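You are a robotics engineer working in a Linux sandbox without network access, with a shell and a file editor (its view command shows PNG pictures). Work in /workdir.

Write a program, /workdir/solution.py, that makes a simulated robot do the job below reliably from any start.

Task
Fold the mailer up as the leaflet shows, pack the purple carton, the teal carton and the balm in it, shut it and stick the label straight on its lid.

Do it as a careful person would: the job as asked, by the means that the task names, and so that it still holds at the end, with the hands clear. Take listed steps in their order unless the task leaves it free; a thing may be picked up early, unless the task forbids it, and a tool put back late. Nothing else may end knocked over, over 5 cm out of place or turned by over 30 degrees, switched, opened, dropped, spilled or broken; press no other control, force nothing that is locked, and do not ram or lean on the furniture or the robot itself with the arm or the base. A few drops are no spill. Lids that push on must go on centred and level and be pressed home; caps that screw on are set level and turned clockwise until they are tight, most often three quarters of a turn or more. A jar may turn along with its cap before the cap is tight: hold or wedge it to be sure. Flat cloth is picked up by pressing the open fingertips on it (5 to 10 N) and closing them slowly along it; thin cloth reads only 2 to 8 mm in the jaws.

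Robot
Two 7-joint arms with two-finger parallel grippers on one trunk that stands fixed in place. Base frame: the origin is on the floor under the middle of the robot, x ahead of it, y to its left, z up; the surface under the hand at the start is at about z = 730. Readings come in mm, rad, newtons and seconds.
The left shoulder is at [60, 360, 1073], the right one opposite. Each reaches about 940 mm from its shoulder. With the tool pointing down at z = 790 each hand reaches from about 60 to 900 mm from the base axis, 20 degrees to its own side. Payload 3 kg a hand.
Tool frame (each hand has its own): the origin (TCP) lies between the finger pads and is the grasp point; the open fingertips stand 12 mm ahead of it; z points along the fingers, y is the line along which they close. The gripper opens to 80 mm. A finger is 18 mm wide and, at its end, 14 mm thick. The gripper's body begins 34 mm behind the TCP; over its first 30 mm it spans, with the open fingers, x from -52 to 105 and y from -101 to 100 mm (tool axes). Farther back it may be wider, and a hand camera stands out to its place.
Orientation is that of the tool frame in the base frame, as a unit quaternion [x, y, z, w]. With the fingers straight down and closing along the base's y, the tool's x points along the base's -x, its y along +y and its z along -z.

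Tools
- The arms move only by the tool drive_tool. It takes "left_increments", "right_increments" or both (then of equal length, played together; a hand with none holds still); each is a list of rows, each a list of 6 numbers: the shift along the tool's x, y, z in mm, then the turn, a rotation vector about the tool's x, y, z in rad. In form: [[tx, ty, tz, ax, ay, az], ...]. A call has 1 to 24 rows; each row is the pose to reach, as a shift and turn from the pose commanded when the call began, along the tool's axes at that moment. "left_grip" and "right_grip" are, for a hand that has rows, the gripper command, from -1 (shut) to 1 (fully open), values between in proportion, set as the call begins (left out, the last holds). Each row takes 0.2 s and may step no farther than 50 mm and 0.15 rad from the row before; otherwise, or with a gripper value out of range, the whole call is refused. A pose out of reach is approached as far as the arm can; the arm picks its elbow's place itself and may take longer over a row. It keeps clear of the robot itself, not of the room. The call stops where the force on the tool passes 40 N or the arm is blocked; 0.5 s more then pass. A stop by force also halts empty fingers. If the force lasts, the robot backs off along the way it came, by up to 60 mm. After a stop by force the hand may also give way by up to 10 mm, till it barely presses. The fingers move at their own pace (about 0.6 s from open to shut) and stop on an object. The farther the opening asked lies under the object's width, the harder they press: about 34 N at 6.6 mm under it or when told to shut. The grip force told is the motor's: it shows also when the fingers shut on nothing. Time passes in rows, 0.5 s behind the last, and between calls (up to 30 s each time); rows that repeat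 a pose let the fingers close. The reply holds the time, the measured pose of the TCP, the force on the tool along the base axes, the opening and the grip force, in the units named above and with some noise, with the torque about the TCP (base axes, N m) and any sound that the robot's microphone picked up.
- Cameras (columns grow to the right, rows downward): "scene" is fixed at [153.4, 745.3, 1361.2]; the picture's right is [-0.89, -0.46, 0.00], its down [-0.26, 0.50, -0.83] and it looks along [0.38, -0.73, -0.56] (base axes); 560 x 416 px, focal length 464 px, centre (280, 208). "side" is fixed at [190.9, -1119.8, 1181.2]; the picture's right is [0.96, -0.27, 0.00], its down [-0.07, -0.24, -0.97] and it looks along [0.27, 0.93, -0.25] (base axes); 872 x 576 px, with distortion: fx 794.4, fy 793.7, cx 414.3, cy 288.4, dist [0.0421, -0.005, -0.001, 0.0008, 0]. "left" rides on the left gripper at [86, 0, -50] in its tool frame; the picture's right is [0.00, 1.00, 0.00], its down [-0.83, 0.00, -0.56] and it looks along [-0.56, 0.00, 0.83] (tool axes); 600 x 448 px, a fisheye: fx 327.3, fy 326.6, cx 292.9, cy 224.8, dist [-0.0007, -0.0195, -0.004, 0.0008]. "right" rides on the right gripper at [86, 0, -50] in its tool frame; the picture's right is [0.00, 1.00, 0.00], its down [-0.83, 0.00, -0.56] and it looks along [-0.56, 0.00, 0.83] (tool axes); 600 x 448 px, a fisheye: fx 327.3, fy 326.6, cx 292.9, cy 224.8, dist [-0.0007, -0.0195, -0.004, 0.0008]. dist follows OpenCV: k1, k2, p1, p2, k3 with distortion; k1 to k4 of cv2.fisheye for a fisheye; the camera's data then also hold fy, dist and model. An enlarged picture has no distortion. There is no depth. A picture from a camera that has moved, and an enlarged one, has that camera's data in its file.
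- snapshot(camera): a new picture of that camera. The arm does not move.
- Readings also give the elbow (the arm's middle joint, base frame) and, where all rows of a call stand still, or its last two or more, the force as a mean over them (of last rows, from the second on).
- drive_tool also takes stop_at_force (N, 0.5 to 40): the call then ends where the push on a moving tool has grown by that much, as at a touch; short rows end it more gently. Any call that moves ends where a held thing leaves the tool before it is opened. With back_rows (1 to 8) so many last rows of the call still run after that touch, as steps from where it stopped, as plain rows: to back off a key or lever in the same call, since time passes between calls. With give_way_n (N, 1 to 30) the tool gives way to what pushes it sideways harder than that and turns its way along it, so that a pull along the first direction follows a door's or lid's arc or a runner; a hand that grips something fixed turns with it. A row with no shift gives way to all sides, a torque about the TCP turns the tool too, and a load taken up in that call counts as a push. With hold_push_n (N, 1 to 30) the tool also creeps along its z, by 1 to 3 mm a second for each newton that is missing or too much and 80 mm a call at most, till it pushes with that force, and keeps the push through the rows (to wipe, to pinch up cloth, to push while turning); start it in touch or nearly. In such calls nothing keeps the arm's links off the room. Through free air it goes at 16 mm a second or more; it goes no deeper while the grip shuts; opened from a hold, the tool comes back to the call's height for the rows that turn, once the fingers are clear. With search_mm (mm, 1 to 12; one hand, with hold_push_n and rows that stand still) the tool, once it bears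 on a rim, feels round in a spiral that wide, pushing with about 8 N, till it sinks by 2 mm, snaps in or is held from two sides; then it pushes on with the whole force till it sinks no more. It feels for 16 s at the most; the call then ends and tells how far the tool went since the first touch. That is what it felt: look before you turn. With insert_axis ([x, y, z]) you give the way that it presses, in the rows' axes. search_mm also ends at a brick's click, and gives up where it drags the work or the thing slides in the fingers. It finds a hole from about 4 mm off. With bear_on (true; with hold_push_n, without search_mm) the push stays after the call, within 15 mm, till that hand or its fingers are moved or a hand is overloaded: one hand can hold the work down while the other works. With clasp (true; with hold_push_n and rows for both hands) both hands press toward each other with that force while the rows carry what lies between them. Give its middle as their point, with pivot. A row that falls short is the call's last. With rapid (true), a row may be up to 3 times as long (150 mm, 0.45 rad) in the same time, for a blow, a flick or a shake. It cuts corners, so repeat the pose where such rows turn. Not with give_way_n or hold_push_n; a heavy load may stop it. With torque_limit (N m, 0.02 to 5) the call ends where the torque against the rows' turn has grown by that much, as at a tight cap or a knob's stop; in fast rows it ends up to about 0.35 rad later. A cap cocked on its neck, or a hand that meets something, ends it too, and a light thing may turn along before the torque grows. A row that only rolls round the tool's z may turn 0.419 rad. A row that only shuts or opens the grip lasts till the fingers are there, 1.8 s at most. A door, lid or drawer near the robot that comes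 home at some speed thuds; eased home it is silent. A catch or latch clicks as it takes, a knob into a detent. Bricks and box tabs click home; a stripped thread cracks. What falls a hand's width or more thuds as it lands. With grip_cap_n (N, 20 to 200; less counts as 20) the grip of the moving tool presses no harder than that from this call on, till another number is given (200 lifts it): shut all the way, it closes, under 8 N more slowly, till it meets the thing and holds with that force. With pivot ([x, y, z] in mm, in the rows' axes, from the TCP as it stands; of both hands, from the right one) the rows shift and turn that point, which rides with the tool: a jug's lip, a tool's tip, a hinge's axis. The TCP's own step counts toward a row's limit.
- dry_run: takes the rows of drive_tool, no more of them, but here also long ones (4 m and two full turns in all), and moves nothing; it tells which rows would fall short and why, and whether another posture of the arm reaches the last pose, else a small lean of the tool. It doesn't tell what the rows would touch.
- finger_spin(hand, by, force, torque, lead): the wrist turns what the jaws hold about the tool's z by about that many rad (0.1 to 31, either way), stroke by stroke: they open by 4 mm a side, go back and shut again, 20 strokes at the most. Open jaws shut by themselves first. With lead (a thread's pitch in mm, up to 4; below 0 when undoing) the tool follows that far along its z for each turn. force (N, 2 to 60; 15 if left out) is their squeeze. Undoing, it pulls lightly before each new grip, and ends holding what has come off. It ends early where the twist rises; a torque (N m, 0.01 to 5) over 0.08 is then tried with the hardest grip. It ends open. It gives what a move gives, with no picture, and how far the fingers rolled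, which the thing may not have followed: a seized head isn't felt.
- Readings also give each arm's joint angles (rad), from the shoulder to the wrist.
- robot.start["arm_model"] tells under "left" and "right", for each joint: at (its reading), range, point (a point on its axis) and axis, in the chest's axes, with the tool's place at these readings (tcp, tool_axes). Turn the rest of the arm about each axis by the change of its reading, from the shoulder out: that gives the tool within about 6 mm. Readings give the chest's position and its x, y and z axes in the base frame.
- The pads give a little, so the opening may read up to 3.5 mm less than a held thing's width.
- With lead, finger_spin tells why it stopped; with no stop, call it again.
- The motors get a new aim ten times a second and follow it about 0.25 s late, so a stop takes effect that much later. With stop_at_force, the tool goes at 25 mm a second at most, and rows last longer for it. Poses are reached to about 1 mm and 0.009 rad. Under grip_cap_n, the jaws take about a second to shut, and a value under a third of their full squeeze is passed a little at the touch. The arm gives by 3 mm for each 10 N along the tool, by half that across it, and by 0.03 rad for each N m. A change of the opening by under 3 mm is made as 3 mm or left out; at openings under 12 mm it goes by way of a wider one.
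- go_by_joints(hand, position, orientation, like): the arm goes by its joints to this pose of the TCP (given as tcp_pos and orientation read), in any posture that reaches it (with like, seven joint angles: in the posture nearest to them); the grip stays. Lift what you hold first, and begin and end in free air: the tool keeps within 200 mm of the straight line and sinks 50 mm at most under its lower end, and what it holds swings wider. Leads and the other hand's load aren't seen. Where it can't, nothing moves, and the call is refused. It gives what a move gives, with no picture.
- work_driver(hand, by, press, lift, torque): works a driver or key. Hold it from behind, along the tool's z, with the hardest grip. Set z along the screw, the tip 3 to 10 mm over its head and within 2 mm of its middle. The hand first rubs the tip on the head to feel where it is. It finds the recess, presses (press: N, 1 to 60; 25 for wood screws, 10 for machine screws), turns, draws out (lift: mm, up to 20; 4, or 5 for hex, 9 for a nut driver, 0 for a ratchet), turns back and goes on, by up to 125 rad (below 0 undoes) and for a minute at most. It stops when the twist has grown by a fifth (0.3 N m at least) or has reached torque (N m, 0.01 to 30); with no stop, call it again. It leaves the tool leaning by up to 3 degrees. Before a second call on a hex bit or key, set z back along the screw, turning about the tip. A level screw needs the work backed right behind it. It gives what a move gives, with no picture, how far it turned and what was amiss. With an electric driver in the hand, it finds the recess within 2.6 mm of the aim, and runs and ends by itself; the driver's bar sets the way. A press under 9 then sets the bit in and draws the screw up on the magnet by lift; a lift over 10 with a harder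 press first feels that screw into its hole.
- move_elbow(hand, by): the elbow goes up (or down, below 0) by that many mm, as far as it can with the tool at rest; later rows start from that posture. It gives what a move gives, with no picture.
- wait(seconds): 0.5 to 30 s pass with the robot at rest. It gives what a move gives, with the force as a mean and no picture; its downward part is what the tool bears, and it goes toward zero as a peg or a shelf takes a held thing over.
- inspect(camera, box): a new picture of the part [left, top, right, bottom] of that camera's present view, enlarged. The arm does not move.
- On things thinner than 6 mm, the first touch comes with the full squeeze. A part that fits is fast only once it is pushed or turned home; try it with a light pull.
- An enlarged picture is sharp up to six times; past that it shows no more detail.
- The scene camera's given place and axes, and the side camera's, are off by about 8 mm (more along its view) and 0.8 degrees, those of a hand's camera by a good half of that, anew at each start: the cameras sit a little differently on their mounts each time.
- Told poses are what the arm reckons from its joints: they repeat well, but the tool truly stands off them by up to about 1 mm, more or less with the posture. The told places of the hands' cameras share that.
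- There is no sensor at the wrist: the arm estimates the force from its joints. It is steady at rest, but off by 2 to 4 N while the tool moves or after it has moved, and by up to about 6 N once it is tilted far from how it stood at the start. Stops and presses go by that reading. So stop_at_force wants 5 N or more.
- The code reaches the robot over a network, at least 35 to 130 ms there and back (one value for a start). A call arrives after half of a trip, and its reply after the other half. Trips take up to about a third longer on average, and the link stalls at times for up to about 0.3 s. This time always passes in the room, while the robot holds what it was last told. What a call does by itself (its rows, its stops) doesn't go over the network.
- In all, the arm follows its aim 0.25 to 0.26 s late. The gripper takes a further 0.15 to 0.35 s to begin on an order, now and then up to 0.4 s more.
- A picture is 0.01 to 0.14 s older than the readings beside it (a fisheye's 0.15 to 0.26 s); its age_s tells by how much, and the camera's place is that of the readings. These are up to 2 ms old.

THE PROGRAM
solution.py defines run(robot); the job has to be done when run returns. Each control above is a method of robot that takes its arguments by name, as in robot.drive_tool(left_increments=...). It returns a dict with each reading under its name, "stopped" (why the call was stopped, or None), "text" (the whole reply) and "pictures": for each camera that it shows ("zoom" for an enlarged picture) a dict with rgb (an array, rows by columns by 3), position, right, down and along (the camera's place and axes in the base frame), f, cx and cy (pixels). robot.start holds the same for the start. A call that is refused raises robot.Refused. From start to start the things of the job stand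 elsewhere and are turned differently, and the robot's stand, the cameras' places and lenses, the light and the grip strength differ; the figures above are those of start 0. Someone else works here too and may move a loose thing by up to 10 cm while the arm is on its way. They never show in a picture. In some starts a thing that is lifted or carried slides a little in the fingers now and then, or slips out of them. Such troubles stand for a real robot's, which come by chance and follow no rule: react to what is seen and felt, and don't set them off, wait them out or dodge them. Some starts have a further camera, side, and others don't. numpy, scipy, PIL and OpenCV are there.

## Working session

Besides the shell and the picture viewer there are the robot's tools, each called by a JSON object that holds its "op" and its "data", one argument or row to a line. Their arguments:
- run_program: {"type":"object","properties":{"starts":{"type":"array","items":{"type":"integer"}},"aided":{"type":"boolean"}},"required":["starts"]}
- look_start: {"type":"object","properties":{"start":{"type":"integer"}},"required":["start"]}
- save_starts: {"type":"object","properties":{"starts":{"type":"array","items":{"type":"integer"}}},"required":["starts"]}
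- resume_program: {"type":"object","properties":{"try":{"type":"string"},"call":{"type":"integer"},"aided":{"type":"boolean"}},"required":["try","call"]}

Start 0 reads:
t: 0.0
left_tcp_pos: [507.6, 154.1, 1062.6]
left_orientation: [0.0, 1.0, 0.0, 0.0]
left_ft_force: [0.0, 0.0, 0.0]
left_wrist_torque: [0.0, 0.0, 0.0]
left_gripper_width: 80.1
left_gripper_force: 0.0
left_joint angles: [0.333, -0.154, 0.094, 2.267, 0.017, 1.026, 0.417]
left_elbow: [89.0, 342.0, 1397.8]
right_tcp_pos: [533.7, -256.2, 1043.4]
right_orientation: [0.0, 1.0, 0.0, 0.0]
right_ft_force: [0.0, 0.0, 0.0]
right_wrist_torque: [0.0, 0.0, 0.0]
right_gripper_width: 80.1
right_gripper_force: 0.0
right_joint angles: [0.113, -0.155, 0.099, 2.323, 0.019, 0.974, 0.201]
right_elbow: [90.9, -348.0, 1397.9]
chest position: [-0.1, -0.1, 1072.9]
chest axes: [[1.0, 0.0, 0.0], [0.0, 1.0, 0.0], [0.0, 0.0, 1.0]]
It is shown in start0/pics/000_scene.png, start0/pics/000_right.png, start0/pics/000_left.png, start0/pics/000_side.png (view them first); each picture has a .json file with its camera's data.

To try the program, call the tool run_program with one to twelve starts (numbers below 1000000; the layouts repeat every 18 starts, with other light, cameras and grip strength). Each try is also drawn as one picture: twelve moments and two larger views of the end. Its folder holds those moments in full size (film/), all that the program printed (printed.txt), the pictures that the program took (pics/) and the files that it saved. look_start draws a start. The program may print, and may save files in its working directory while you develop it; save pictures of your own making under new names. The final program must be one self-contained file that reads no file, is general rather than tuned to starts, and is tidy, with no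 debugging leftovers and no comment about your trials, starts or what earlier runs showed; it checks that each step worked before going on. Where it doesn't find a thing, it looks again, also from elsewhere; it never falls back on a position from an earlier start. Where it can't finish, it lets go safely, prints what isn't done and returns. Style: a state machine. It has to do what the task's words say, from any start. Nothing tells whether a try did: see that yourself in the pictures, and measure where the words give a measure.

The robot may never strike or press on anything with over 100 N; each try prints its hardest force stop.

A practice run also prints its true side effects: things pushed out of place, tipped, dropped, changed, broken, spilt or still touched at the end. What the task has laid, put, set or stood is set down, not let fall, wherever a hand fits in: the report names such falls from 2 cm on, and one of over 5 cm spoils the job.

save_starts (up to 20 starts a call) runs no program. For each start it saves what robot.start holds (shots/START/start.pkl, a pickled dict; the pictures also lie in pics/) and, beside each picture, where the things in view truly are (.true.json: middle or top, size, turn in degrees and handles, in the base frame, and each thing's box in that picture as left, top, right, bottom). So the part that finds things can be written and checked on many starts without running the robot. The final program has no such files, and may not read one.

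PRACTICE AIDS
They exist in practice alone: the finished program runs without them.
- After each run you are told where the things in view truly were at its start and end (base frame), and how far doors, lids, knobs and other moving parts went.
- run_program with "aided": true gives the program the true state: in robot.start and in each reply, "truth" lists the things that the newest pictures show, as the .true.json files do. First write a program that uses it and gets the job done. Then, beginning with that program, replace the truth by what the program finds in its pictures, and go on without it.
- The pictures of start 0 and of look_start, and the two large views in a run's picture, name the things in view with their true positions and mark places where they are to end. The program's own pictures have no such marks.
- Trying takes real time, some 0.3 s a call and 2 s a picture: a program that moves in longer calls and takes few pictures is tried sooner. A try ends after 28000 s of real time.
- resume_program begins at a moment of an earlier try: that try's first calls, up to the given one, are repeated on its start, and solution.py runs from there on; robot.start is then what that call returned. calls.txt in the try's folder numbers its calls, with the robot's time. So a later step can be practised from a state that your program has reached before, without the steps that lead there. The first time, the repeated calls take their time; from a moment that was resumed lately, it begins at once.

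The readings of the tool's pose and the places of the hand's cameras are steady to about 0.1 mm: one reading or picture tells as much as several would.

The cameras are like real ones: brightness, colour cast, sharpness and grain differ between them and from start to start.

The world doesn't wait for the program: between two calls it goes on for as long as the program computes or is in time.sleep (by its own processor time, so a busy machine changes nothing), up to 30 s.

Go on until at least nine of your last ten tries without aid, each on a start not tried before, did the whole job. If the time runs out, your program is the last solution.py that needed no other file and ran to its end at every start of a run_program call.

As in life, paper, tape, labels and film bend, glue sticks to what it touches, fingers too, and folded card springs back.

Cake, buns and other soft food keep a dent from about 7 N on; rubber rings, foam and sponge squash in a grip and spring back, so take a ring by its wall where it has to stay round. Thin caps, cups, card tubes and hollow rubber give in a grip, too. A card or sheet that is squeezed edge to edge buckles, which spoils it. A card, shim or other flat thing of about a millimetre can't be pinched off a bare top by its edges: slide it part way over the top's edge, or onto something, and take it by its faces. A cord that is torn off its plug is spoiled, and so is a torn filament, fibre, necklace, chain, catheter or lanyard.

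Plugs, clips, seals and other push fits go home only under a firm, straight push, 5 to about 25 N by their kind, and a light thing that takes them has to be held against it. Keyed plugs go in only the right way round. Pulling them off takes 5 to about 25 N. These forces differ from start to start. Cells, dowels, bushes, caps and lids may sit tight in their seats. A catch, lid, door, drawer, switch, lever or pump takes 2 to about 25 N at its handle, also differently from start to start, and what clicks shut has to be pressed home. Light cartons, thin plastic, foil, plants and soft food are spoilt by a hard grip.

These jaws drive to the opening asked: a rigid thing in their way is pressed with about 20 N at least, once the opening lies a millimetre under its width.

```bash
cd /workdir; ls -laR . | head -100; nproc; free -g; python3 -V
```

```text
.:
total 16
drwxr-xr-x  4 agent agent 4096 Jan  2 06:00 .
drwxr-xr-x 22 root  root  4096 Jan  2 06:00 ..
drwxr-xr-x  2 agent agent 4096 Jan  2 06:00 pics
drwxr-xr-x  3 agent agent 4096 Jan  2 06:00 start0

./pics:
total 8
drwxr-xr-x 2 agent agent 4096 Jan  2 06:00 .
drwxr-xr-x 4 agent agent 4096 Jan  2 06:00 ..

./start0:
total 12
drwxr-xr-x 3 agent agent 4096 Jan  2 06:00 .
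drwxr-xr-x 4 agent agent 4096 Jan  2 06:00 ..
drwxr-xr-x 2 agent agent 4096 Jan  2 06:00 pics

./start0/pics:
total 1772
drwxr-xr-x 2 agent agent   4096 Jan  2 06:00 .
drwxr-xr-x 3 agent agent   4096 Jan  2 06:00 ..
-rw-r--r-- 1 agent agent    271 Jan  1  1970 000_left.json
-rw-r--r-- 1 agent agent 361017 Jan  1  1970 000_left.png
-rw-r--r-- 1 agent agent    272 Jan  1  1970 000_right.json
-rw-r--r-- 1 agent agent 346092 Jan  1  1970 000_right.png
-rw-r--r-- 1 agent agent    195 Jan  1  1970 000_scene.json
-rw-r--r-- 1 agent agent 375535 Jan  1  1970 000_scene.png
-rw-r--r-- 1 agent agent    273 Jan  1  1970 000_side.json
-rw-r--r-- 1 agent agent 699094 Jan  1  1970 000_side.png
2
               total        used        free      shared  buff/cache   available
Mem:               3           0           3           0           0           3
Swap:              0           0           0
Python 3.13.15
```

View /workdir/start0/pics/000_scene.png

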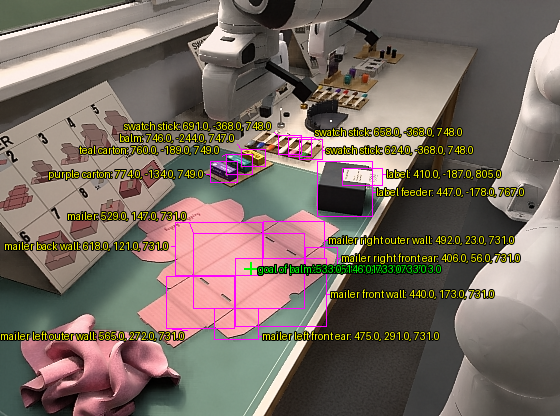

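View /workdir/start0/pics/000_right.png

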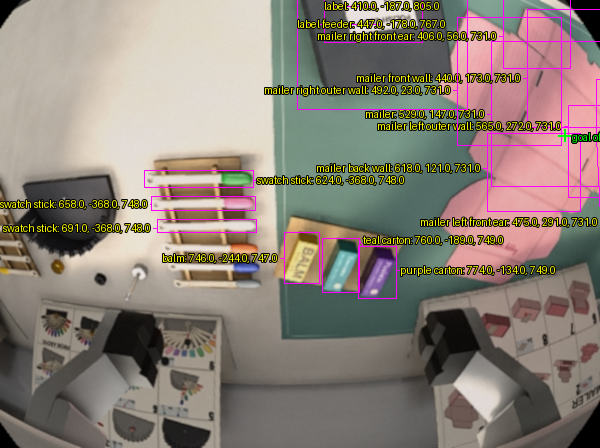

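View /workdir/start0/pics/000_left.png

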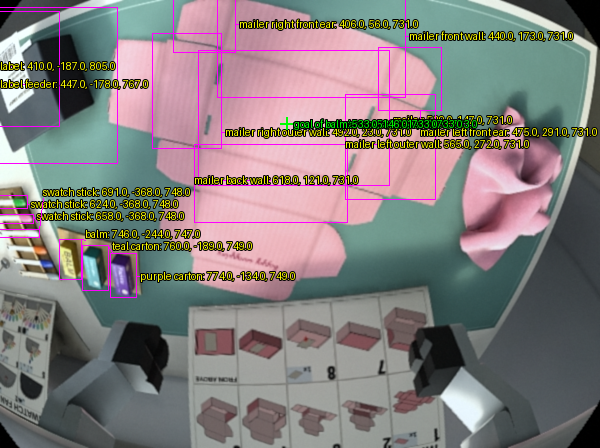

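View /workdir/start0/pics/000_side.png

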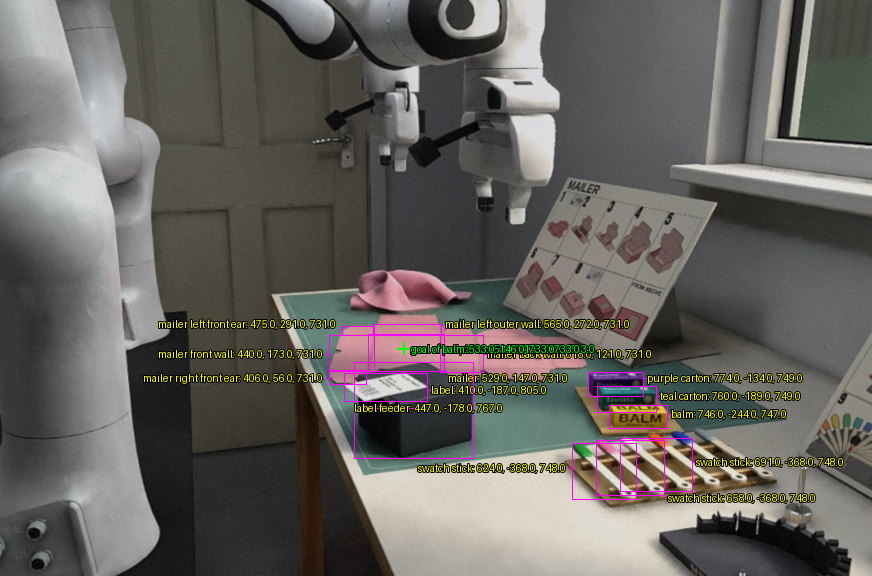

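{"op": "save_starts", "data": {
  "starts": [0,1,2,3,4,5,6,7,8,9,10,11,12,13,14,15,16,17]
}}

```text
shots/0: start.pkl, pics/000_scene.true.json, pics/000_right.true.json, pics/000_left.true.json, pics/000_side.true.json
shots/1: start.pkl, pics/000_scene.true.json, pics/000_right.true.json, pics/000_left.true.json, pics/000_side.true.json
shots/2: start.pkl, pics/000_scene.true.json, pics/000_right.true.json, pics/000_left.true.json, pics/000_side.true.json
shots/3: start.pkl, pics/000_scene.true.json, pics/000_right.true.json, pics/000_left.true.json, pics/000_side.true.json
shots/4: start.pkl, pics/000_scene.true.json, pics/000_right.true.json, pics/000_left.true.json, pics/000_side.true.json
shots/5: start.pkl, pics/000_scene.true.json, pics/000_right.true.json, pics/000_left.true.json, pics/000_side.true.json
shots/6: start.pkl, pics/000_scene.true.json, pics/000_right.true.json, pics/000_left.true.json, pics/000_side.true.json
shots/7: start.pkl, pics/000_scene.true.json, pics/000_right.true.json, pics/000_left.true.json, pics/000_side.true.json
shots/8: start.pkl, pics/000_scene.true.json, pics/000_right.true.json, pics/000_left.true.json, pics/000_side.true.json
shots/9: start.pkl, pics/000_scene.true.json, pics/000_right.true.json, pics/000_left.true.json, pics/000_side.true.json
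shots/10: start.pkl, pics/000_scene.true.json, pics/000_right.true.json, pics/000_left.true.json, pics/000_side.true.json
shots/11: start.pkl, pics/000_scene.true.json, pics/000_right.true.json, pics/000_left.true.json, pics/000_side.true.json
shots/12: start.pkl, pics/000_scene.true.json, pics/000_right.true.json, pics/000_left.true.json, pics/000_side.true.json
shots/13: start.pkl, pics/000_scene.true.json, pics/000_right.true.json, pics/000_left.true.json, pics/000_side.true.json
shots/14: start.pkl, pics/000_scene.true.json, pics/000_right.true.json, pics/000_left.true.json, pics/000_side.true.json
shots/15: start.pkl, pics/000_scene.true.json, pics/000_right.true.json, pics/000_left.true.json, pics/000_side.true.json
shots/16: start.pkl, pics/000_scene.true.json, pics/000_right.true.json, pics/000_left.true.json, pics/000_side.true.json
shots/17: start.pkl, pics/000_scene.true.json, pics/000_right.true.json, pics/000_left.true.json, pics/000_side.true.json
```

```bash
cd /workdir; cat start0/pics/*.json; ls -R shots | head -40; pip list 2>/dev/null
```

```text
{"position": [422.4, 154.0, 1112.9], "right": [0.0003, 1.0, -0.0013], "down": [0.8277, 0.0005, 0.5613], "along": [0.5613, -0.0013, -0.8277], "f": 327.3, "cx": 292.9, "cy": 224.8, "fy": 326.6, "dist": [-0.0007, -0.0195, -0.004, 0.0008], "model": "fisheye", "age_s": 0.242}{"position": [447.7, -257.2, 1093.3], "right": [0.0004, 1.0, -0.0014], "down": [0.8268, 0.0005, 0.5624], "along": [0.5624, -0.0014, -0.8268], "f": 327.3, "cx": 292.9, "cy": 224.8, "fy": 326.6, "dist": [-0.0007, -0.0195, -0.004, 0.0008], "model": "fisheye", "age_s": 0.195}{"position": [153.4, 745.3, 1361.2], "right": [-0.8876, -0.4606, 0.0], "down": [-0.2589, 0.4989, -0.8271], "along": [0.381, -0.7341, -0.5621], "f": 463.6, "cx": 280.0, "cy":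 208.0, "age_s": 0.09}{"position": [190.9, -1119.8, 1181.2], "right": [0.9616, -0.2745, 0.0], "down": [-0.069, -0.2416, -0.9679], "along": [0.2657, 0.9307, -0.2513], "f": 794.4, "cx": 414.3, "cy": 288.4, "fy": 793.7, "dist": [0.0421, -0.005, -0.001, 0.0008, 0], "model": "radial", "age_s": 0.08}shots:
0
1
10
11
12
13
14
15
16
17
2
3
4
5
6
7
8
9

shots/0:
pics
start.pkl

shots/0/pics:
000_left.json
000_left.png
000_left.true.json
000_right.json
000_right.png
000_right.true.json
000_scene.json
000_scene.png
000_scene.true.json
000_side.json
000_side.png
000_side.true.json

shots/1:
pics
```

```bash
cd /workdir; cat shots/0/pics/000_scene.true.json; echo; cat shots/0/pics/000_left.true.json; echo; python3 -c "
import pickle
s=pickle.load(open('shots/0/start.pkl','rb'))
for k,v in s.items():
    if k=='pictures':
        for c,p in v.items(): print(c,{a:(b if a!='rgb' else b.shape) for a,b in p.items()})
    else: print(k,v)
import numpy,scipy,cv2,PIL
print(numpy.__version__,scipy.__version__,cv2.__version__,PIL.__version__)
"; python3 -c "import matplotlib; print(matplotlib.__version__)"; python3 -c "import mujoco"; which gcc g++ cc
```

```text
{"time_s": 0.0, "things": [{"name": "mailer", "centre": [529.0, 147.0, 731.0], "size": [196.0, 123.0, 3.0], "yaw": -106.0, "tilt": 0, "foot_top_z": [730.0, 733.0], "box": [193, 233, 304, 308]}, {"name": "purple carton", "centre": [774.0, -134.0, 749.0], "size": [74.0, 27.0, 27.0], "yaw": -12.0, "tilt": 0, "foot_top_z": [736.0, 763.0], "box": [210, 161, 237, 182]}, {"name": "mailer inside", "top": [533.0, 146.0, 733.0], "size": [152.0, 96.0], "yaw": -106.0}, {"name": "teal carton", "centre": [760.0, -189.0, 749.0], "size": [74.0, 27.0, 27.0], "yaw": -15.0, "tilt": 0, "foot_top_z": [736.0, 763.0], "box": [226, 154, 252, 174]}, {"name":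 "balm", "centre": [746.0, -244.0, 747.0], "size": [70.0, 26.0, 22.0], "yaw": -18.0, "tilt": 0, "foot_top_z": [736.0, 758.0], "box": [241, 149, 265, 166]}, {"name": "label", "centre": [410.0, -187.0, 805.0], "size": [60.0, 90.0, 0.0], "yaw": -76.0, "tilt": 0, "foot_top_z": [804.0, 806.0], "box": [342, 168, 382, 185]}, {"name": "label feeder", "centre": [447.0, -178.0, 767.0], "size": [120.0, 118.0, 75.0], "yaw": -76.0, "tilt": 0, "foot_top_z": [730.0, 805.0], "box": [317, 161, 372, 216]}, {"name": "swatch stick", "centre": [624.0, -368.0, 748.0], "size": [136.0, 17.0, 5.0], "yaw": 89.0, "tilt": 0, "foot_top_z": [745.0, 750.0], "box": [299, 139, 322, 159]}, {"name": "swatch stick", "centre": [658.0, -368.0, 748.0], "size": [136.0, 17.0, 5.0], "yaw": 90.0, "tilt": 0, "foot_top_z": [745.0, 750.0], "box": [288, 137, 311, 156]}, {"name": "mailer front wall", "centre": [440.0, 173.0, 731.0], "moves": "turns", "axis": [0.28, 0.96, 0.0], "pivot": [470.0, 165.0, 731.0], "now": 0.0, "shut_open": [90.0, 0.0], "box": [235, 258, 326, 326]}, {"name": "swatch stick", "centre": [691.0, -368.0, 748.0], "size": [136.0, 17.0, 5.0], "yaw": 91.0, "tilt": 0, "foot_top_z": [745.0, 750.0], "box": [278, 135, 301, 154]}, {"name": "mailer back wall", "centre": [618.0, 121.0, 731.0], "moves": "turns", "axis": [-0.28, -0.96, 0.0], "pivot": [588.0, 130.0, 731.0], "now": -0.0, "shut_open": [90.0, 0.0], "box": [175, 222, 262, 275]}, {"name": "mailer left outer wall", "centre": [565.0, 272.0, 731.0], "moves": "turns", "axis": [0.96, -0.28, 0.0], "pivot": [556.0, 242.0, 731.0], "now": 0.0, "shut_open": [90.0, 0.0], "box": [166, 276, 234, 328]}, {"name": "mailer right outer wall", "centre": [492.0, 23.0, 731.0], "moves": "turns", "axis": [-0.96, 0.28, 0.0], "pivot": [501.0, 53.0, 731.0], "now": 0.0, "shut_open":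 [90.0, 0.0], "box": [263, 221, 324, 258]}, {"name": "mailer left front ear", "centre": [475.0, 291.0, 731.0], "handles": [[485.0, 311.0, 731.0]], "moves": "turns", "axis": [0.96, -0.28, 0.0], "pivot": [465.0, 265.0, 731.0], "now": -0.0, "shut_open": [90.0, 0.0], "box": [214, 308, 258, 339]}, {"name": "mailer right front ear", "centre": [406.0, 56.0, 731.0], "handles": [[404.0, 33.0, 731.0]], "moves": "turns", "axis": [-0.96, 0.28, 0.0], "pivot": [412.0, 83.0, 731.0], "now": -0.0, "shut_open": [90.0, 0.0], "box": [305, 247, 337, 272]}]}
{"time_s": 0.0, "things": [{"name": "mailer", "centre": [529.0, 147.0, 731.0], "size": [196.0, 123.0, 3.0], "yaw": -106.0, "tilt": 0, "foot_top_z": [730.0, 733.0], "box": [198, 50, 389, 185]}, {"name": "purple carton", "centre": [774.0, -134.0, 749.0], "size": [74.0, 27.0, 27.0], "yaw": -12.0, "tilt": 0, "foot_top_z": [736.0, 763.0], "box": [110, 253, 136, 297]}, {"name": "mailer inside", "top": [533.0, 146.0, 733.0], "size": [152.0, 96.0], "yaw": -106.0}, {"name": "teal carton", "centre": [760.0, -189.0, 749.0], "size": [74.0, 27.0, 27.0], "yaw": -15.0, "tilt": 0, "foot_top_z": [736.0, 763.0], "box": [82, 245, 108, 290]}, {"name": "balm", "centre": [746.0, -244.0, 747.0], "size": [70.0, 26.0, 22.0], "yaw": -18.0, "tilt": 0, "foot_top_z": [736.0, 758.0], "box": [59, 239, 81, 279]}, {"name": "label", "centre": [410.0, -187.0, 805.0], "size": [60.0, 90.0, 0.0], "yaw": -76.0, "tilt": 0, "foot_top_z": [804.0, 806.0], "box": [-27, 11, 59, 126]}, {"name": "label feeder", "centre": [447.0, -178.0, 767.0], "size": [120.0, 118.0, 75.0], "yaw": -76.0, "tilt": 0, "foot_top_z": [730.0, 805.0], "box": [-28, 7, 117, 163]}, {"name": "swatch stick", "centre": [624.0, -368.0, 748.0], "size": [136.0, 17.0, 5.0], "yaw": 89.0, "tilt": 0, "foot_top_z": [745.0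, 750.0], "box": [-14, 195, 27, 208]}, {"name": "swatch stick", "centre": [658.0, -368.0, 748.0], "size": [136.0, 17.0, 5.0], "yaw": 90.0, "tilt": 0, "foot_top_z": [745.0, 750.0], "box": [-8, 214, 33, 223]}, {"name": "mailer front wall", "centre": [440.0, 173.0, 731.0], "moves": "turns", "axis": [0.28, 0.96, 0.0], "pivot": [470.0, 165.0, 731.0], "now": 0.0, "shut_open": [90.0, 0.0], "box": [217, -2, 405, 97]}, {"name": "swatch stick", "centre": [691.0, -368.0, 748.0], "size": [136.0, 17.0, 5.0], "yaw": 91.0, "tilt": 0, "foot_top_z": [745.0, 750.0], "box": [-1, 229, 39, 237]}, {"name": "mailer back wall", "centre": [618.0, 121.0, 731.0], "moves": "turns", "axis": [-0.28, -0.96, 0.0], "pivot": [588.0, 130.0, 731.0], "now": -0.0, "shut_open": [90.0, 0.0], "box": [194, 144, 347, 222]}, {"name": "mailer left outer wall", "centre": [565.0, 272.0, 731.0], "moves": "turns", "axis": [0.96, -0.28, 0.0], "pivot": [556.0, 242.0, 731.0], "now": 0.0, "shut_open": [90.0, 0.0], "box": [345, 94, 435, 199]}, {"name": "mailer right outer wall", "centre": [492.0, 23.0, 731.0], "moves": "turns", "axis": [-0.96, 0.28, 0.0], "pivot": [501.0, 53.0, 731.0], "now": 0.0, "shut_open": [90.0, 0.0], "box": [152, 33, 221, 148]}, {"name": "mailer left front ear", "centre": [475.0, 291.0, 731.0], "handles": [[485.0, 311.0, 731.0]], "moves": "turns", "axis": [0.96, -0.28, 0.0], "pivot": [465.0, 265.0, 731.0], "now": -0.0, "shut_open": [90.0, 0.0], "box": [378, 47, 441, 110]}, {"name": "mailer right front ear", "centre": [406.0, 56.0, 731.0], "handles": [[404.0, 33.0, 731.0]], "moves": "turns", "axis": [-0.96, 0.28, 0.0], "pivot": [412.0, 83.0, 731.0], "now": -0.0, "shut_open": [90.0, 0.0], "box": [173, -6, 235, 52]}]}
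stopped None
text t: 0.0
left_tcp_pos: [507.6, 154.1, 1062.6]
left_orientation: [0.0, 1.0, 0.0, 0.0]
left_ft_force: [0.0, 0.0, 0.0]
left_wrist_torque: [0.0, 0.0, 0.0]
left_gripper_width: 80.1
left_gripper_force: 0.0
left_joint angles: [0.333, -0.154, 0.094, 2.267, 0.017, 1.026, 0.417]
left_elbow: [89.0, 342.0, 1397.8]
right_tcp_pos: [533.7, -256.2, 1043.4]
right_orientation: [0.0, 1.0, 0.0, 0.0]
right_ft_force: [0.0, 0.0, 0.0]
right_wrist_torque: [0.0, 0.0, 0.0]
right_gripper_width: 80.1
right_gripper_force: 0.0
right_joint angles: [0.113, -0.155, 0.099, 2.323, 0.019, 0.974, 0.201]
right_elbow: [90.9, -348.0, 1397.9]
chest position: [-0.1, -0.1, 1072.9]
chest axes: [[1.0, 0.0, 0.0], [0.0, 1.0, 0.0], [0.0, 0.0, 1.0]]
t 0.0
left_tcp_pos [507.6, 154.1, 1062.6]
left_orientation [0.0, 1.0, 0.0, 0.0]
left_ft_force [0.0, 0.0, 0.0]
left_wrist_torque [0.0, 0.0, 0.0]
left_gripper_width 80.1
left_gripper_force 0.0
left_joint angles [0.333, -0.154, 0.094, 2.267, 0.017, 1.026, 0.417]
left_elbow [89.0, 342.0, 1397.8]
right_tcp_pos [533.7, -256.2, 1043.4]
right_orientation [0.0, 1.0, 0.0, 0.0]
right_ft_force [0.0, 0.0, 0.0]
right_wrist_torque [0.0, 0.0, 0.0]
right_gripper_width 80.1
right_gripper_force 0.0
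right_joint angles [0.113, -0.155, 0.099, 2.323, 0.019, 0.974, 0.201]
right_elbow [90.9, -348.0, 1397.9]
chest position [-0.1, -0.1, 1072.9]
chest axes [[1.0, 0.0, 0.0], [0.0, 1.0, 0.0], [0.0, 0.0, 1.0]]
scene {'position': array([ 153.4,  745.3, 1361.2]), 'right': array([-0.8876, -0.4606,  0.    ]), 'down': array([-0.2589,  0.4989, -0.8271]), 'along': array([ 0.381 , -0.7341, -0.5621]), 'f': 463.6, 'cx': 280.0, 'cy': 208.0, 'age_s': 0.09, 'rgb': (416, 560, 3)}
right {'position': array([ 447.7, -257.2, 1093.3]), 'right': array([ 4.0e-04,  1.0e+00, -1.4e-03]), 'down': array([8.268e-01, 5.000e-04, 5.624e-01]), 'along': array([ 0.5624, -0.0014, -0.8268]), 'f': 327.3, 'cx': 292.9, 'cy': 224.8, 'fy': 326.6, 'dist': array([-0.0007, -0.0195, -0.004 ,  0.0008]), 'model': 'fisheye', 'age_s': 0.195, 'rgb': (448, 600, 3)}
left {'position': array([ 422.4,  154. , 1112.9]), 'right': array([ 3.0e-04,  1.0e+00, -1.3e-03]), 'down': array([8.277e-01, 5.000e-04, 5.613e-01]), 'along': array([ 0.5613, -0.0013, -0.8277]), 'f': 327.3, 'cx': 292.9, 'cy': 224.8, 'fy': 326.6, 'dist': array([-0.0007, -0.0195, -0.004 ,  0.0008]), 'model': 'fisheye', 'age_s': 0.242, 'rgb': (448, 600, 3)}
side {'position': array([  190.9, -1119.8,  1181.2]), 'right': array([ 0.9616, -0.2745,  0.    ]), 'down': array([-0.069 , -0.2416, -0.9679]), 'along': array([ 0.2657,  0.9307, -0.2513]), 'f': 794.4, 'cx': 414.3, 'cy': 288.4, 'fy': 793.7, 'dist': array([ 0.0421, -0.005 , -0.001 ,  0.0008,  0.    ]), 'model': 'radial', 'age_s': 0.08, 'rgb': (576, 872, 3)}
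arm_model {'left': {'at': [0.33301, -0.15324, 0.09495, 2.26771, 0.01763, 1.02695, 0.41801], 'range': [[-2.86234, 2.86234], [-1.72788, 1.72788], [-2.86234, 2.86234], [0.10472, 3.03687], [-2.86234, 2.86234], [-0.57596, 3.12414], [-3.64774, 2.07694]], 'point': [[60.0, 360.0, 0.0], [60.0, 360.0, 0.0], [14.4, 375.8, 312.3], [88.6, 341.8, 324.8], [427.3, 189.9, 196.5], [427.3, 189.9, 196.5], [507.6, 154.1, 89.5]], 'axis': [[0.0, 0.0, -1.0], [0.3269, 0.9451, 0.0], [0.1443, -0.0499, -0.9883], [0.4139, 0.9102, 0.0145], [-0.7818, 0.3473, 0.5178], [0.4056, 0.9141, -0.0007], [0.0007, 0.0004, 1.0]], 'slides': [False, False, False, False, False, False, False], 'tcp': [507.6, 154.1, -10.5], 'tool_axes': [[-1.0, -0.0004, 0.0007], [-0.0004, 1.0, -0.0004], [-0.0007, -0.0004, -1.0]]}, 'right': {'at': [0.11327, -0.15568, 0.10018, 2.32268, 0.01833, 0.9732, 0.20159], 'range': [[-2.86234, 2.86234], [-1.72788, 1.72788], [-2.86234, 2.86234], [0.10472, 3.03687], [-2.86234, 2.86234], [-0.57596, 3.12414], [-3.64774, 2.07694]], 'point': [[60.0, -360.0, 0.0], [60.0, -360.0, 0.0], [11.3, -365.5, 312.2], [91.0, -348.2, 324.9], [447.2, -273.7, 177.3], [447.2, -273.7, 177.3], [533.5, -256.1, 70.4]], 'axis': [[0.0, 0.0, 1.0], [-0.1131, 0.9936, 0.0], [-0.154, -0.0175, 0.9879], [-0.2107, 0.9774, -0.0155], [0.8103, 0.1657, -0.5621], [-0.2006, 0.9797, -0.0003], [0.0008, -0.0001, -1.0]], 'slides': [False, False, False, False, False, False, False], 'tcp': [533.6, -256.1, -29.6], 'tool_axes': [[-1.0, -0.0004, -0.0008], [-0.0004, 1.0, -0.0001], [0.0008, -0.0001, -1.0]]}}
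2.3.5 1.16.1 4.12.0 12.3.0Traceback (most recent call last):
  File "<string>", line 1, in <module>
    import matplotlib; print(matplotlib.__version__)
    ^^^^^^^^^^^^^^^^^
ModuleNotFoundError: No module named 'matplotlib'
which: no gcc in (/usr/local/sbin:/usr/local/bin:/usr/sbin:/usr/bin:/sbin:/bin)
which: no g++ in (/usr/local/sbin:/usr/local/bin:/usr/sbin:/usr/bin:/sbin:/bin)
which: no cc in (/usr/local/sbin:/usr/local/bin:/usr/sbin:/usr/bin:/sbin:/bin)
```

```bash
cd /workdir; mkdir -p dev v; cat > dev/mont.py <<'E'
import cv2,numpy as np,sys
def mont(files,cols,out,scale=1.0,labels=None):
    ims=[cv2.imread(f) if isinstance(f,str) else f for f in files]
    h=max(i.shape[0] for i in ims);w=max(i.shape[1] for i in ims)
    rows=(len(ims)+cols-1)//cols
    M=np.zeros((rows*h,cols*w,3),np.uint8)
    for k,i in enumerate(ims):
        y,x=k//cols*h,k%cols*w
        M[y:y+i.shape[0],x:x+i.shape[1]]=i
        if labels: cv2.putText(M,str(labels[k]),(x+5,y+20),0,0.6,(0,255,255),2)
    if scale!=1: M=cv2.resize(M,None,fx=scale,fy=scale,interpolation=cv2.INTER_AREA if scale<1 else cv2.INTER_CUBIC)
    cv2.imwrite(out,M)
if __name__=='__main__':
    mont(sys.argv[4:],int(sys.argv[2]),sys.argv[1],float(sys.argv[3]),[f.split('/')[-1][:-4] if 'shots' not in f else f.split('/')[1] for f in sys.argv[4:]])
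E
python3 dev/mont.py v/a.png 3 1 shots/{0,1,2,3,4,5,6,7,8}/pics/000_scene.png; python3 dev/mont.py v/b.png 3 1 shots/{9,10,11,12,13,14,15,16,17}/pics/000_scene.png
python3 - <<'E'
import json,glob,pickle
for s in range(18):
    T={}
    for f in glob.glob(f'shots/{s}/pics/*.true.json'):
        for t in json.load(open(f))['things']:
            T.setdefault(t['name'],t)
    st=pickle.load(open(f'shots/{s}/start.pkl','rb'))
    print(s,st['left_tcp_pos'],st['right_tcp_pos'],st['chest position'],list(st['pictures']))
    for n in T:
        if n.startswith('mailer ') or n.startswith('swatch'): continue
        t=T[n];print('   ',n,t.get('centre'),t.get('size'),t.get('yaw'))
E
```

```text
0 [507.6, 154.1, 1062.6] [533.7, -256.2, 1043.4] [-0.1, -0.1, 1072.9] ['scene', 'right', 'left', 'side']
    mailer [529.0, 147.0, 731.0] [196.0, 123.0, 3.0] -106.0
    purple carton [774.0, -134.0, 749.0] [74.0, 27.0, 27.0] -12.0
    teal carton [760.0, -189.0, 749.0] [74.0, 27.0, 27.0] -15.0
    balm [746.0, -244.0, 747.0] [70.0, 26.0, 22.0] -18.0
    label [410.0, -187.0, 805.0] [60.0, 90.0, 0.0] -76.0
    label feeder [447.0, -178.0, 767.0] [120.0, 118.0, 75.0] -76.0
1 [407.1, 54.7, 1066.7] [554.6, -354.7, 1067.9] [-0.1, 0.0, 1072.8] ['scene', 'right', 'left', 'side']
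    mailer [431.0, 87.0, 731.0] [196.0, 123.0, 3.0] -102.0
    purple carton [579.0, -269.0, 749.0] [74.0, 27.0, 27.0] 84.0
    teal carton [636.0, -277.0, 749.0] [74.0, 27.0, 27.0] 82.0
    balm [691.0, -285.0, 747.0] [70.0, 26.0, 22.0] 79.0
    label [369.0, -285.0, 805.0] [60.0, 90.0, 0.0] -120.0
    label feeder [402.0, -305.0, 767.0] [120.0, 118.0, 75.0] -120.0
    goods board [636.0, -277.0, 733.0] [110.0, 165.0, 6.0] 82.0
2 [628.6, 283.1, 981.3] [497.1, -243.2, 1070.9] [-0.1, 0.1, 1073.0] ['scene', 'right', 'left', 'side']
    mailer [456.0, 146.0, 731.0] [196.0, 123.0, 3.0] -96.0
    purple carton [748.0, -180.0, 749.0] [74.0, 27.0, 27.0] -102.0
    teal carton [693.0, -165.0, 749.0] [74.0, 27.0, 27.0] -105.0
    balm [639.0, -151.0, 747.0] [70.0, 26.0, 22.0] -108.0
    label [453.0, -208.0, 805.0] [60.0, 90.0, 0.0] -58.0
    pink towel [608.0, 485.0, 753.0] None None
    label feeder [486.0, -188.0, 767.0] [120.0, 118.0, 75.0] -58.0
3 [480.3, 66.9, 976.2] [516.2, -298.6, 970.2] [-0.2, 0.0, 1073.0] ['scene', 'right', 'left', 'side']
    mailer [537.0, 90.0, 732.0] [196.0, 123.0, 3.0] -95.0
    purple carton [654.0, -221.0, 749.0] [74.0, 27.0, 27.0] 93.0
    teal carton [711.0, -220.0, 749.0] [74.0, 27.0, 27.0] 91.0
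    balm [767.0, -219.0, 747.0] [70.0, 26.0, 22.0] 88.0
    label [420.0, -307.0, 805.0] [60.0, 90.0, 0.0] -84.0
    label feeder [457.0, -303.0, 767.0] [120.0, 118.0, 75.0] -84.0
4 [468.8, 240.6, 1027.9] [501.0, -168.6, 992.2] [0.0, -0.1, 1073.0] ['scene', 'right', 'left', 'side']
    mailer [452.0, 220.0, 732.0] [196.0, 123.0, 3.0] 18.0
    purple carton [682.0, -126.0, 749.0] [74.0, 27.0, 27.0] -138.0
    teal carton [646.0, -82.0, 749.0] [74.0, 27.0, 27.0] -140.0
    balm [610.0, -39.0, 747.0] [70.0, 26.0, 22.0] -143.0
    label [395.0, -142.0, 805.0] [60.0, 90.0, 0.0] -112.0
    label feeder [430.0, -157.0, 767.0] [120.0, 118.0, 75.0] -112.0
    goods board [646.0, -82.0, 733.0] [110.0, 165.0, 6.0] -140.0
    stick rest [610.0, -320.0, 737.0] [110.0, 215.0, 15.0] -90.0
5 [509.1, 127.3, 972.9] [529.5, -231.7, 1002.0] [0.1, -0.2, 1073.0] ['scene', 'right', 'left', 'side']
    mailer [439.0, 159.0, 731.0] [196.0, 123.0, 3.0] -68.0
    purple carton [555.0, -172.0, 749.0] [74.0, 27.0, 27.0] 75.0
    teal carton [610.0, -189.0, 749.0] [74.0, 27.0, 27.0] 73.0
    balm [663.0, -206.0, 747.0] [70.0, 26.0, 22.0] 70.0
    label [307.0, -256.0, 805.0] [60.0, 90.0, 0.0] -74.0
    goods board [610.0, -189.0, 733.0] [110.0, 165.0, 6.0] 73.0
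6 [640.7, 156.2, 972.8] [580.5, -302.5, 1003.4] [0.1, 0.0, 1073.0] ['scene', 'right', 'left', 'side']
    mailer [425.0, 130.0, 731.0] [196.0, 123.0, 3.0] -95.0
    purple carton [619.0, -205.0, 749.0] [74.0, 27.0, 27.0] -165.0
    teal carton [607.0, -149.0, 749.0] [74.0, 27.0, 27.0] -167.0
    balm [595.0, -95.0, 747.0] [70.0, 26.0, 22.0] -170.0
    label [328.0, -184.0, 805.0] [60.0, 90.0, 0.0] -98.0
    leaflet [842.0, 83.0, 863.0] [420.0, 193.0, 265.0] -85.0
7 [553.4, 229.8, 978.9] [622.3, -252.5, 994.2] [0.0, -0.2, 1073.0] ['scene', 'right', 'left', 'side']
    mailer [431.0, 128.0, 731.0] [196.0, 123.0, 3.0] -104.0
    purple carton [702.0, -55.0, 749.0] [74.0, 27.0, 27.0] -11.0
    teal carton [689.0, -111.0, 749.0] [74.0, 27.0, 27.0] -13.0
    balm [677.0, -165.0, 747.0] [70.0, 26.0, 22.0] -16.0
    label [449.0, -166.0, 805.0] [60.0, 90.0, 0.0] -117.0
    label feeder [483.0, -183.0, 767.0] [120.0, 118.0, 75.0] -117.0
8 [601.3, 191.9, 975.7] [615.3, -271.0, 986.3] [0.1, 0.1, 1073.1] ['scene', 'right', 'left', 'side']
    mailer [404.0, 192.0, 731.0] [196.0, 123.0, 3.0] -79.0
    purple carton [751.0, -213.0, 749.0] [74.0, 27.0, 27.0] -114.0
    teal carton [700.0, -188.0, 749.0] [74.0, 27.0, 27.0] -116.0
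    balm [649.0, -163.0, 747.0] [70.0, 26.0, 22.0] -119.0
    label [370.0, -193.0, 805.0] [60.0, 90.0, 0.0] -63.0
    stick rest [660.0, -370.0, 737.0] [110.0, 215.0, 15.0] -90.0
9 [464.0, 264.8, 1075.8] [505.4, -147.7, 1048.8] [-0.1, -0.1, 1073.0] ['scene', 'right', 'left', 'side']
    mailer [472.0, 238.0, 732.0] [196.0, 123.0, 3.0] -53.0
    purple carton [651.0, -127.0, 749.0] [74.0, 27.0, 27.0] -143.0
    teal carton [619.0, -80.0, 749.0] [74.0, 27.0, 27.0] -145.0
    balm [587.0, -34.0, 747.0] [70.0, 26.0, 22.0] -148.0
    label [354.0, -116.0, 805.0] [60.0, 90.0, 0.0] -94.0
    label feeder [392.0, -119.0, 767.0] [120.0, 118.0, 75.0] -94.0
    goods board [619.0, -80.0, 733.0] [110.0, 165.0, 6.0] -145.0
10 [448.9, 320.2, 1000.5] [417.6, -581.0, 1052.4] [-0.0, -0.1, 1073.0] ['scene', 'right', 'left', 'side']
    mailer [491.0, 289.0, 732.0] [196.0, 123.0, 3.0] -101.0
    purple carton [719.0, -14.0, 749.0] [74.0, 27.0, 27.0] -94.0
    teal carton [662.0, -8.0, 749.0] [74.0, 27.0, 27.0] -96.0
    balm [606.0, -2.0, 747.0] [70.0, 26.0, 22.0] -99.0
    label [366.0, -79.0, 805.0] [60.0, 90.0, 0.0] -95.0
11 [495.8, 221.2, 1074.1] [493.6, -232.9, 1013.5] [0.1, -0.0, 1073.1] ['scene', 'right', 'left', 'side']
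    mailer [455.0, 212.0, 732.0] [196.0, 123.0, 3.0] -98.0
    purple carton [692.0, -166.0, 749.0] [74.0, 27.0, 27.0] -89.0
    teal carton [635.0, -164.0, 749.0] [74.0, 27.0, 27.0] -91.0
    balm [579.0, -163.0, 747.0] [70.0, 26.0, 22.0] -94.0
    label [354.0, -224.0, 805.0] [60.0, 90.0, 0.0] -71.0
    label feeder [389.0, -211.0, 767.0] [120.0, 118.0, 75.0] -71.0
    goods board [635.0, -164.0, 733.0] [110.0, 165.0, 6.0] -91.0
    stick rest [610.0, -370.0, 737.0] [110.0, 215.0, 15.0] -90.0
12 [492.1, 204.4, 976.8] [574.6, -240.2, 987.5] [-0.1, -0.0, 1073.1] ['scene', 'right', 'left', 'side']
    mailer [495.0, 188.0, 731.0] [196.0, 123.0, 3.0] -66.0
    purple carton [752.0, -180.0, 749.0] [74.0, 27.0, 27.0] -146.0
    teal carton [722.0, -132.0, 749.0] [74.0, 27.0, 27.0] -148.0
    balm [693.0, -84.0, 747.0] [70.0, 26.0, 22.0] -151.0
    label [419.0, -147.0, 805.0] [60.0, 90.0, 0.0] -108.0
    label feeder [455.0, -159.0, 767.0] [120.0, 118.0, 75.0] -108.0
13 [468.9, 262.5, 1017.2] [595.9, -140.1, 976.8] [0.1, -0.1, 1073.0] ['scene', 'right', 'left', 'side']
    mailer [452.0, 232.0, 732.0] [196.0, 123.0, 3.0] -106.0
    purple carton [698.0, -30.0, 749.0] [74.0, 27.0, 27.0] -73.0
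    teal carton [643.0, -45.0, 749.0] [74.0, 27.0, 27.0] -75.0
    balm [589.0, -60.0, 747.0] [70.0, 26.0, 22.0] -78.0
    label [372.0, -163.0, 805.0] [60.0, 90.0, 0.0] -82.0
    goods board [643.0, -45.0, 733.0] [110.0, 165.0, 6.0] -75.0
    label feeder [410.0, -158.0, 767.0] [120.0, 118.0, 75.0] -82.0
14 [499.6, 263.1, 1064.2] [512.3, -153.2, 996.1] [0.1, 0.2, 1073.0] ['scene', 'right', 'left', 'side']
    mailer [461.0, 299.0, 732.0] [196.0, 123.0, 3.0] -52.0
    purple carton [698.0, -56.0, 749.0] [74.0, 27.0, 27.0] -72.0
    teal carton [643.0, -71.0, 749.0] [74.0, 27.0, 27.0] -75.0
    balm [589.0, -86.0, 747.0] [70.0, 26.0, 22.0] -78.0
    label [331.0, -57.0, 805.0] [60.0, 90.0, 0.0] -100.0
    label feeder [369.0, -64.0, 767.0] [120.0, 118.0, 75.0] -100.0
    stick rest [610.0, -270.0, 737.0] [110.0, 215.0, 15.0] -90.0
    goods board [643.0, -71.0, 733.0] [110.0, 165.0, 6.0] -75.0
15 [503.6, 106.9, 1028.1] [573.5, -279.3, 976.3] [0.0, -0.0, 1072.9] ['scene', 'right', 'left', 'side']
    mailer [534.0, 110.0, 731.0] [196.0, 123.0, 3.0] -74.0
    purple carton [611.0, -195.0, 749.0] [74.0, 27.0, 27.0] 68.0
    teal carton [663.0, -218.0, 749.0] [74.0, 27.0, 27.0] 66.0
    balm [714.0, -242.0, 747.0] [70.0, 26.0, 22.0] 63.0
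    label [411.0, -248.0, 805.0] [60.0, 90.0, 0.0] -93.0
    label feeder [449.0, -250.0, 767.0] [120.0, 118.0, 75.0] -93.0
    goods board [663.0, -218.0, 733.0] [110.0, 165.0, 6.0] 66.0
    stick rest [710.0, -420.0, 737.0] [110.0, 215.0, 15.0] -90.0
16 [478.7, 77.7, 984.7] [507.9, -371.2, 970.6] [0.0, 0.1, 1072.9] ['scene', 'right', 'left', 'side']
    mailer [541.0, 50.0, 731.0] [196.0, 123.0, 3.0] -76.0
    purple carton [751.0, -235.0, 749.0] [74.0, 27.0, 27.0] 143.0
    teal carton [787.0, -191.0, 749.0] [74.0, 27.0, 27.0] 141.0
    balm [822.0, -147.0, 747.0] [70.0, 26.0, 22.0] 138.0
    label [527.0, -254.0, 805.0] [60.0, 90.0, 0.0] -77.0
    label feeder [565.0, -246.0, 767.0] [120.0, 118.0, 75.0] -77.0
17 [521.2, 309.9, 1007.2] [496.9, -215.5, 1025.3] [-0.1, -0.1, 1072.9] ['scene', 'right', 'left', 'side']
    mailer [495.0, 203.0, 732.0] [196.0, 123.0, 3.0] -117.0
    purple carton [672.0, -160.0, 749.0] [74.0, 27.0, 27.0] -152.0
    teal carton [647.0, -109.0, 749.0] [74.0, 27.0, 27.0] -154.0
    balm [622.0, -58.0, 747.0] [70.0, 26.0, 22.0] -157.0
    label [383.0, -168.0, 805.0] [60.0, 90.0, 0.0] -62.0
    label feeder [417.0, -150.0, 767.0] [120.0, 118.0, 75.0] -62.0
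```

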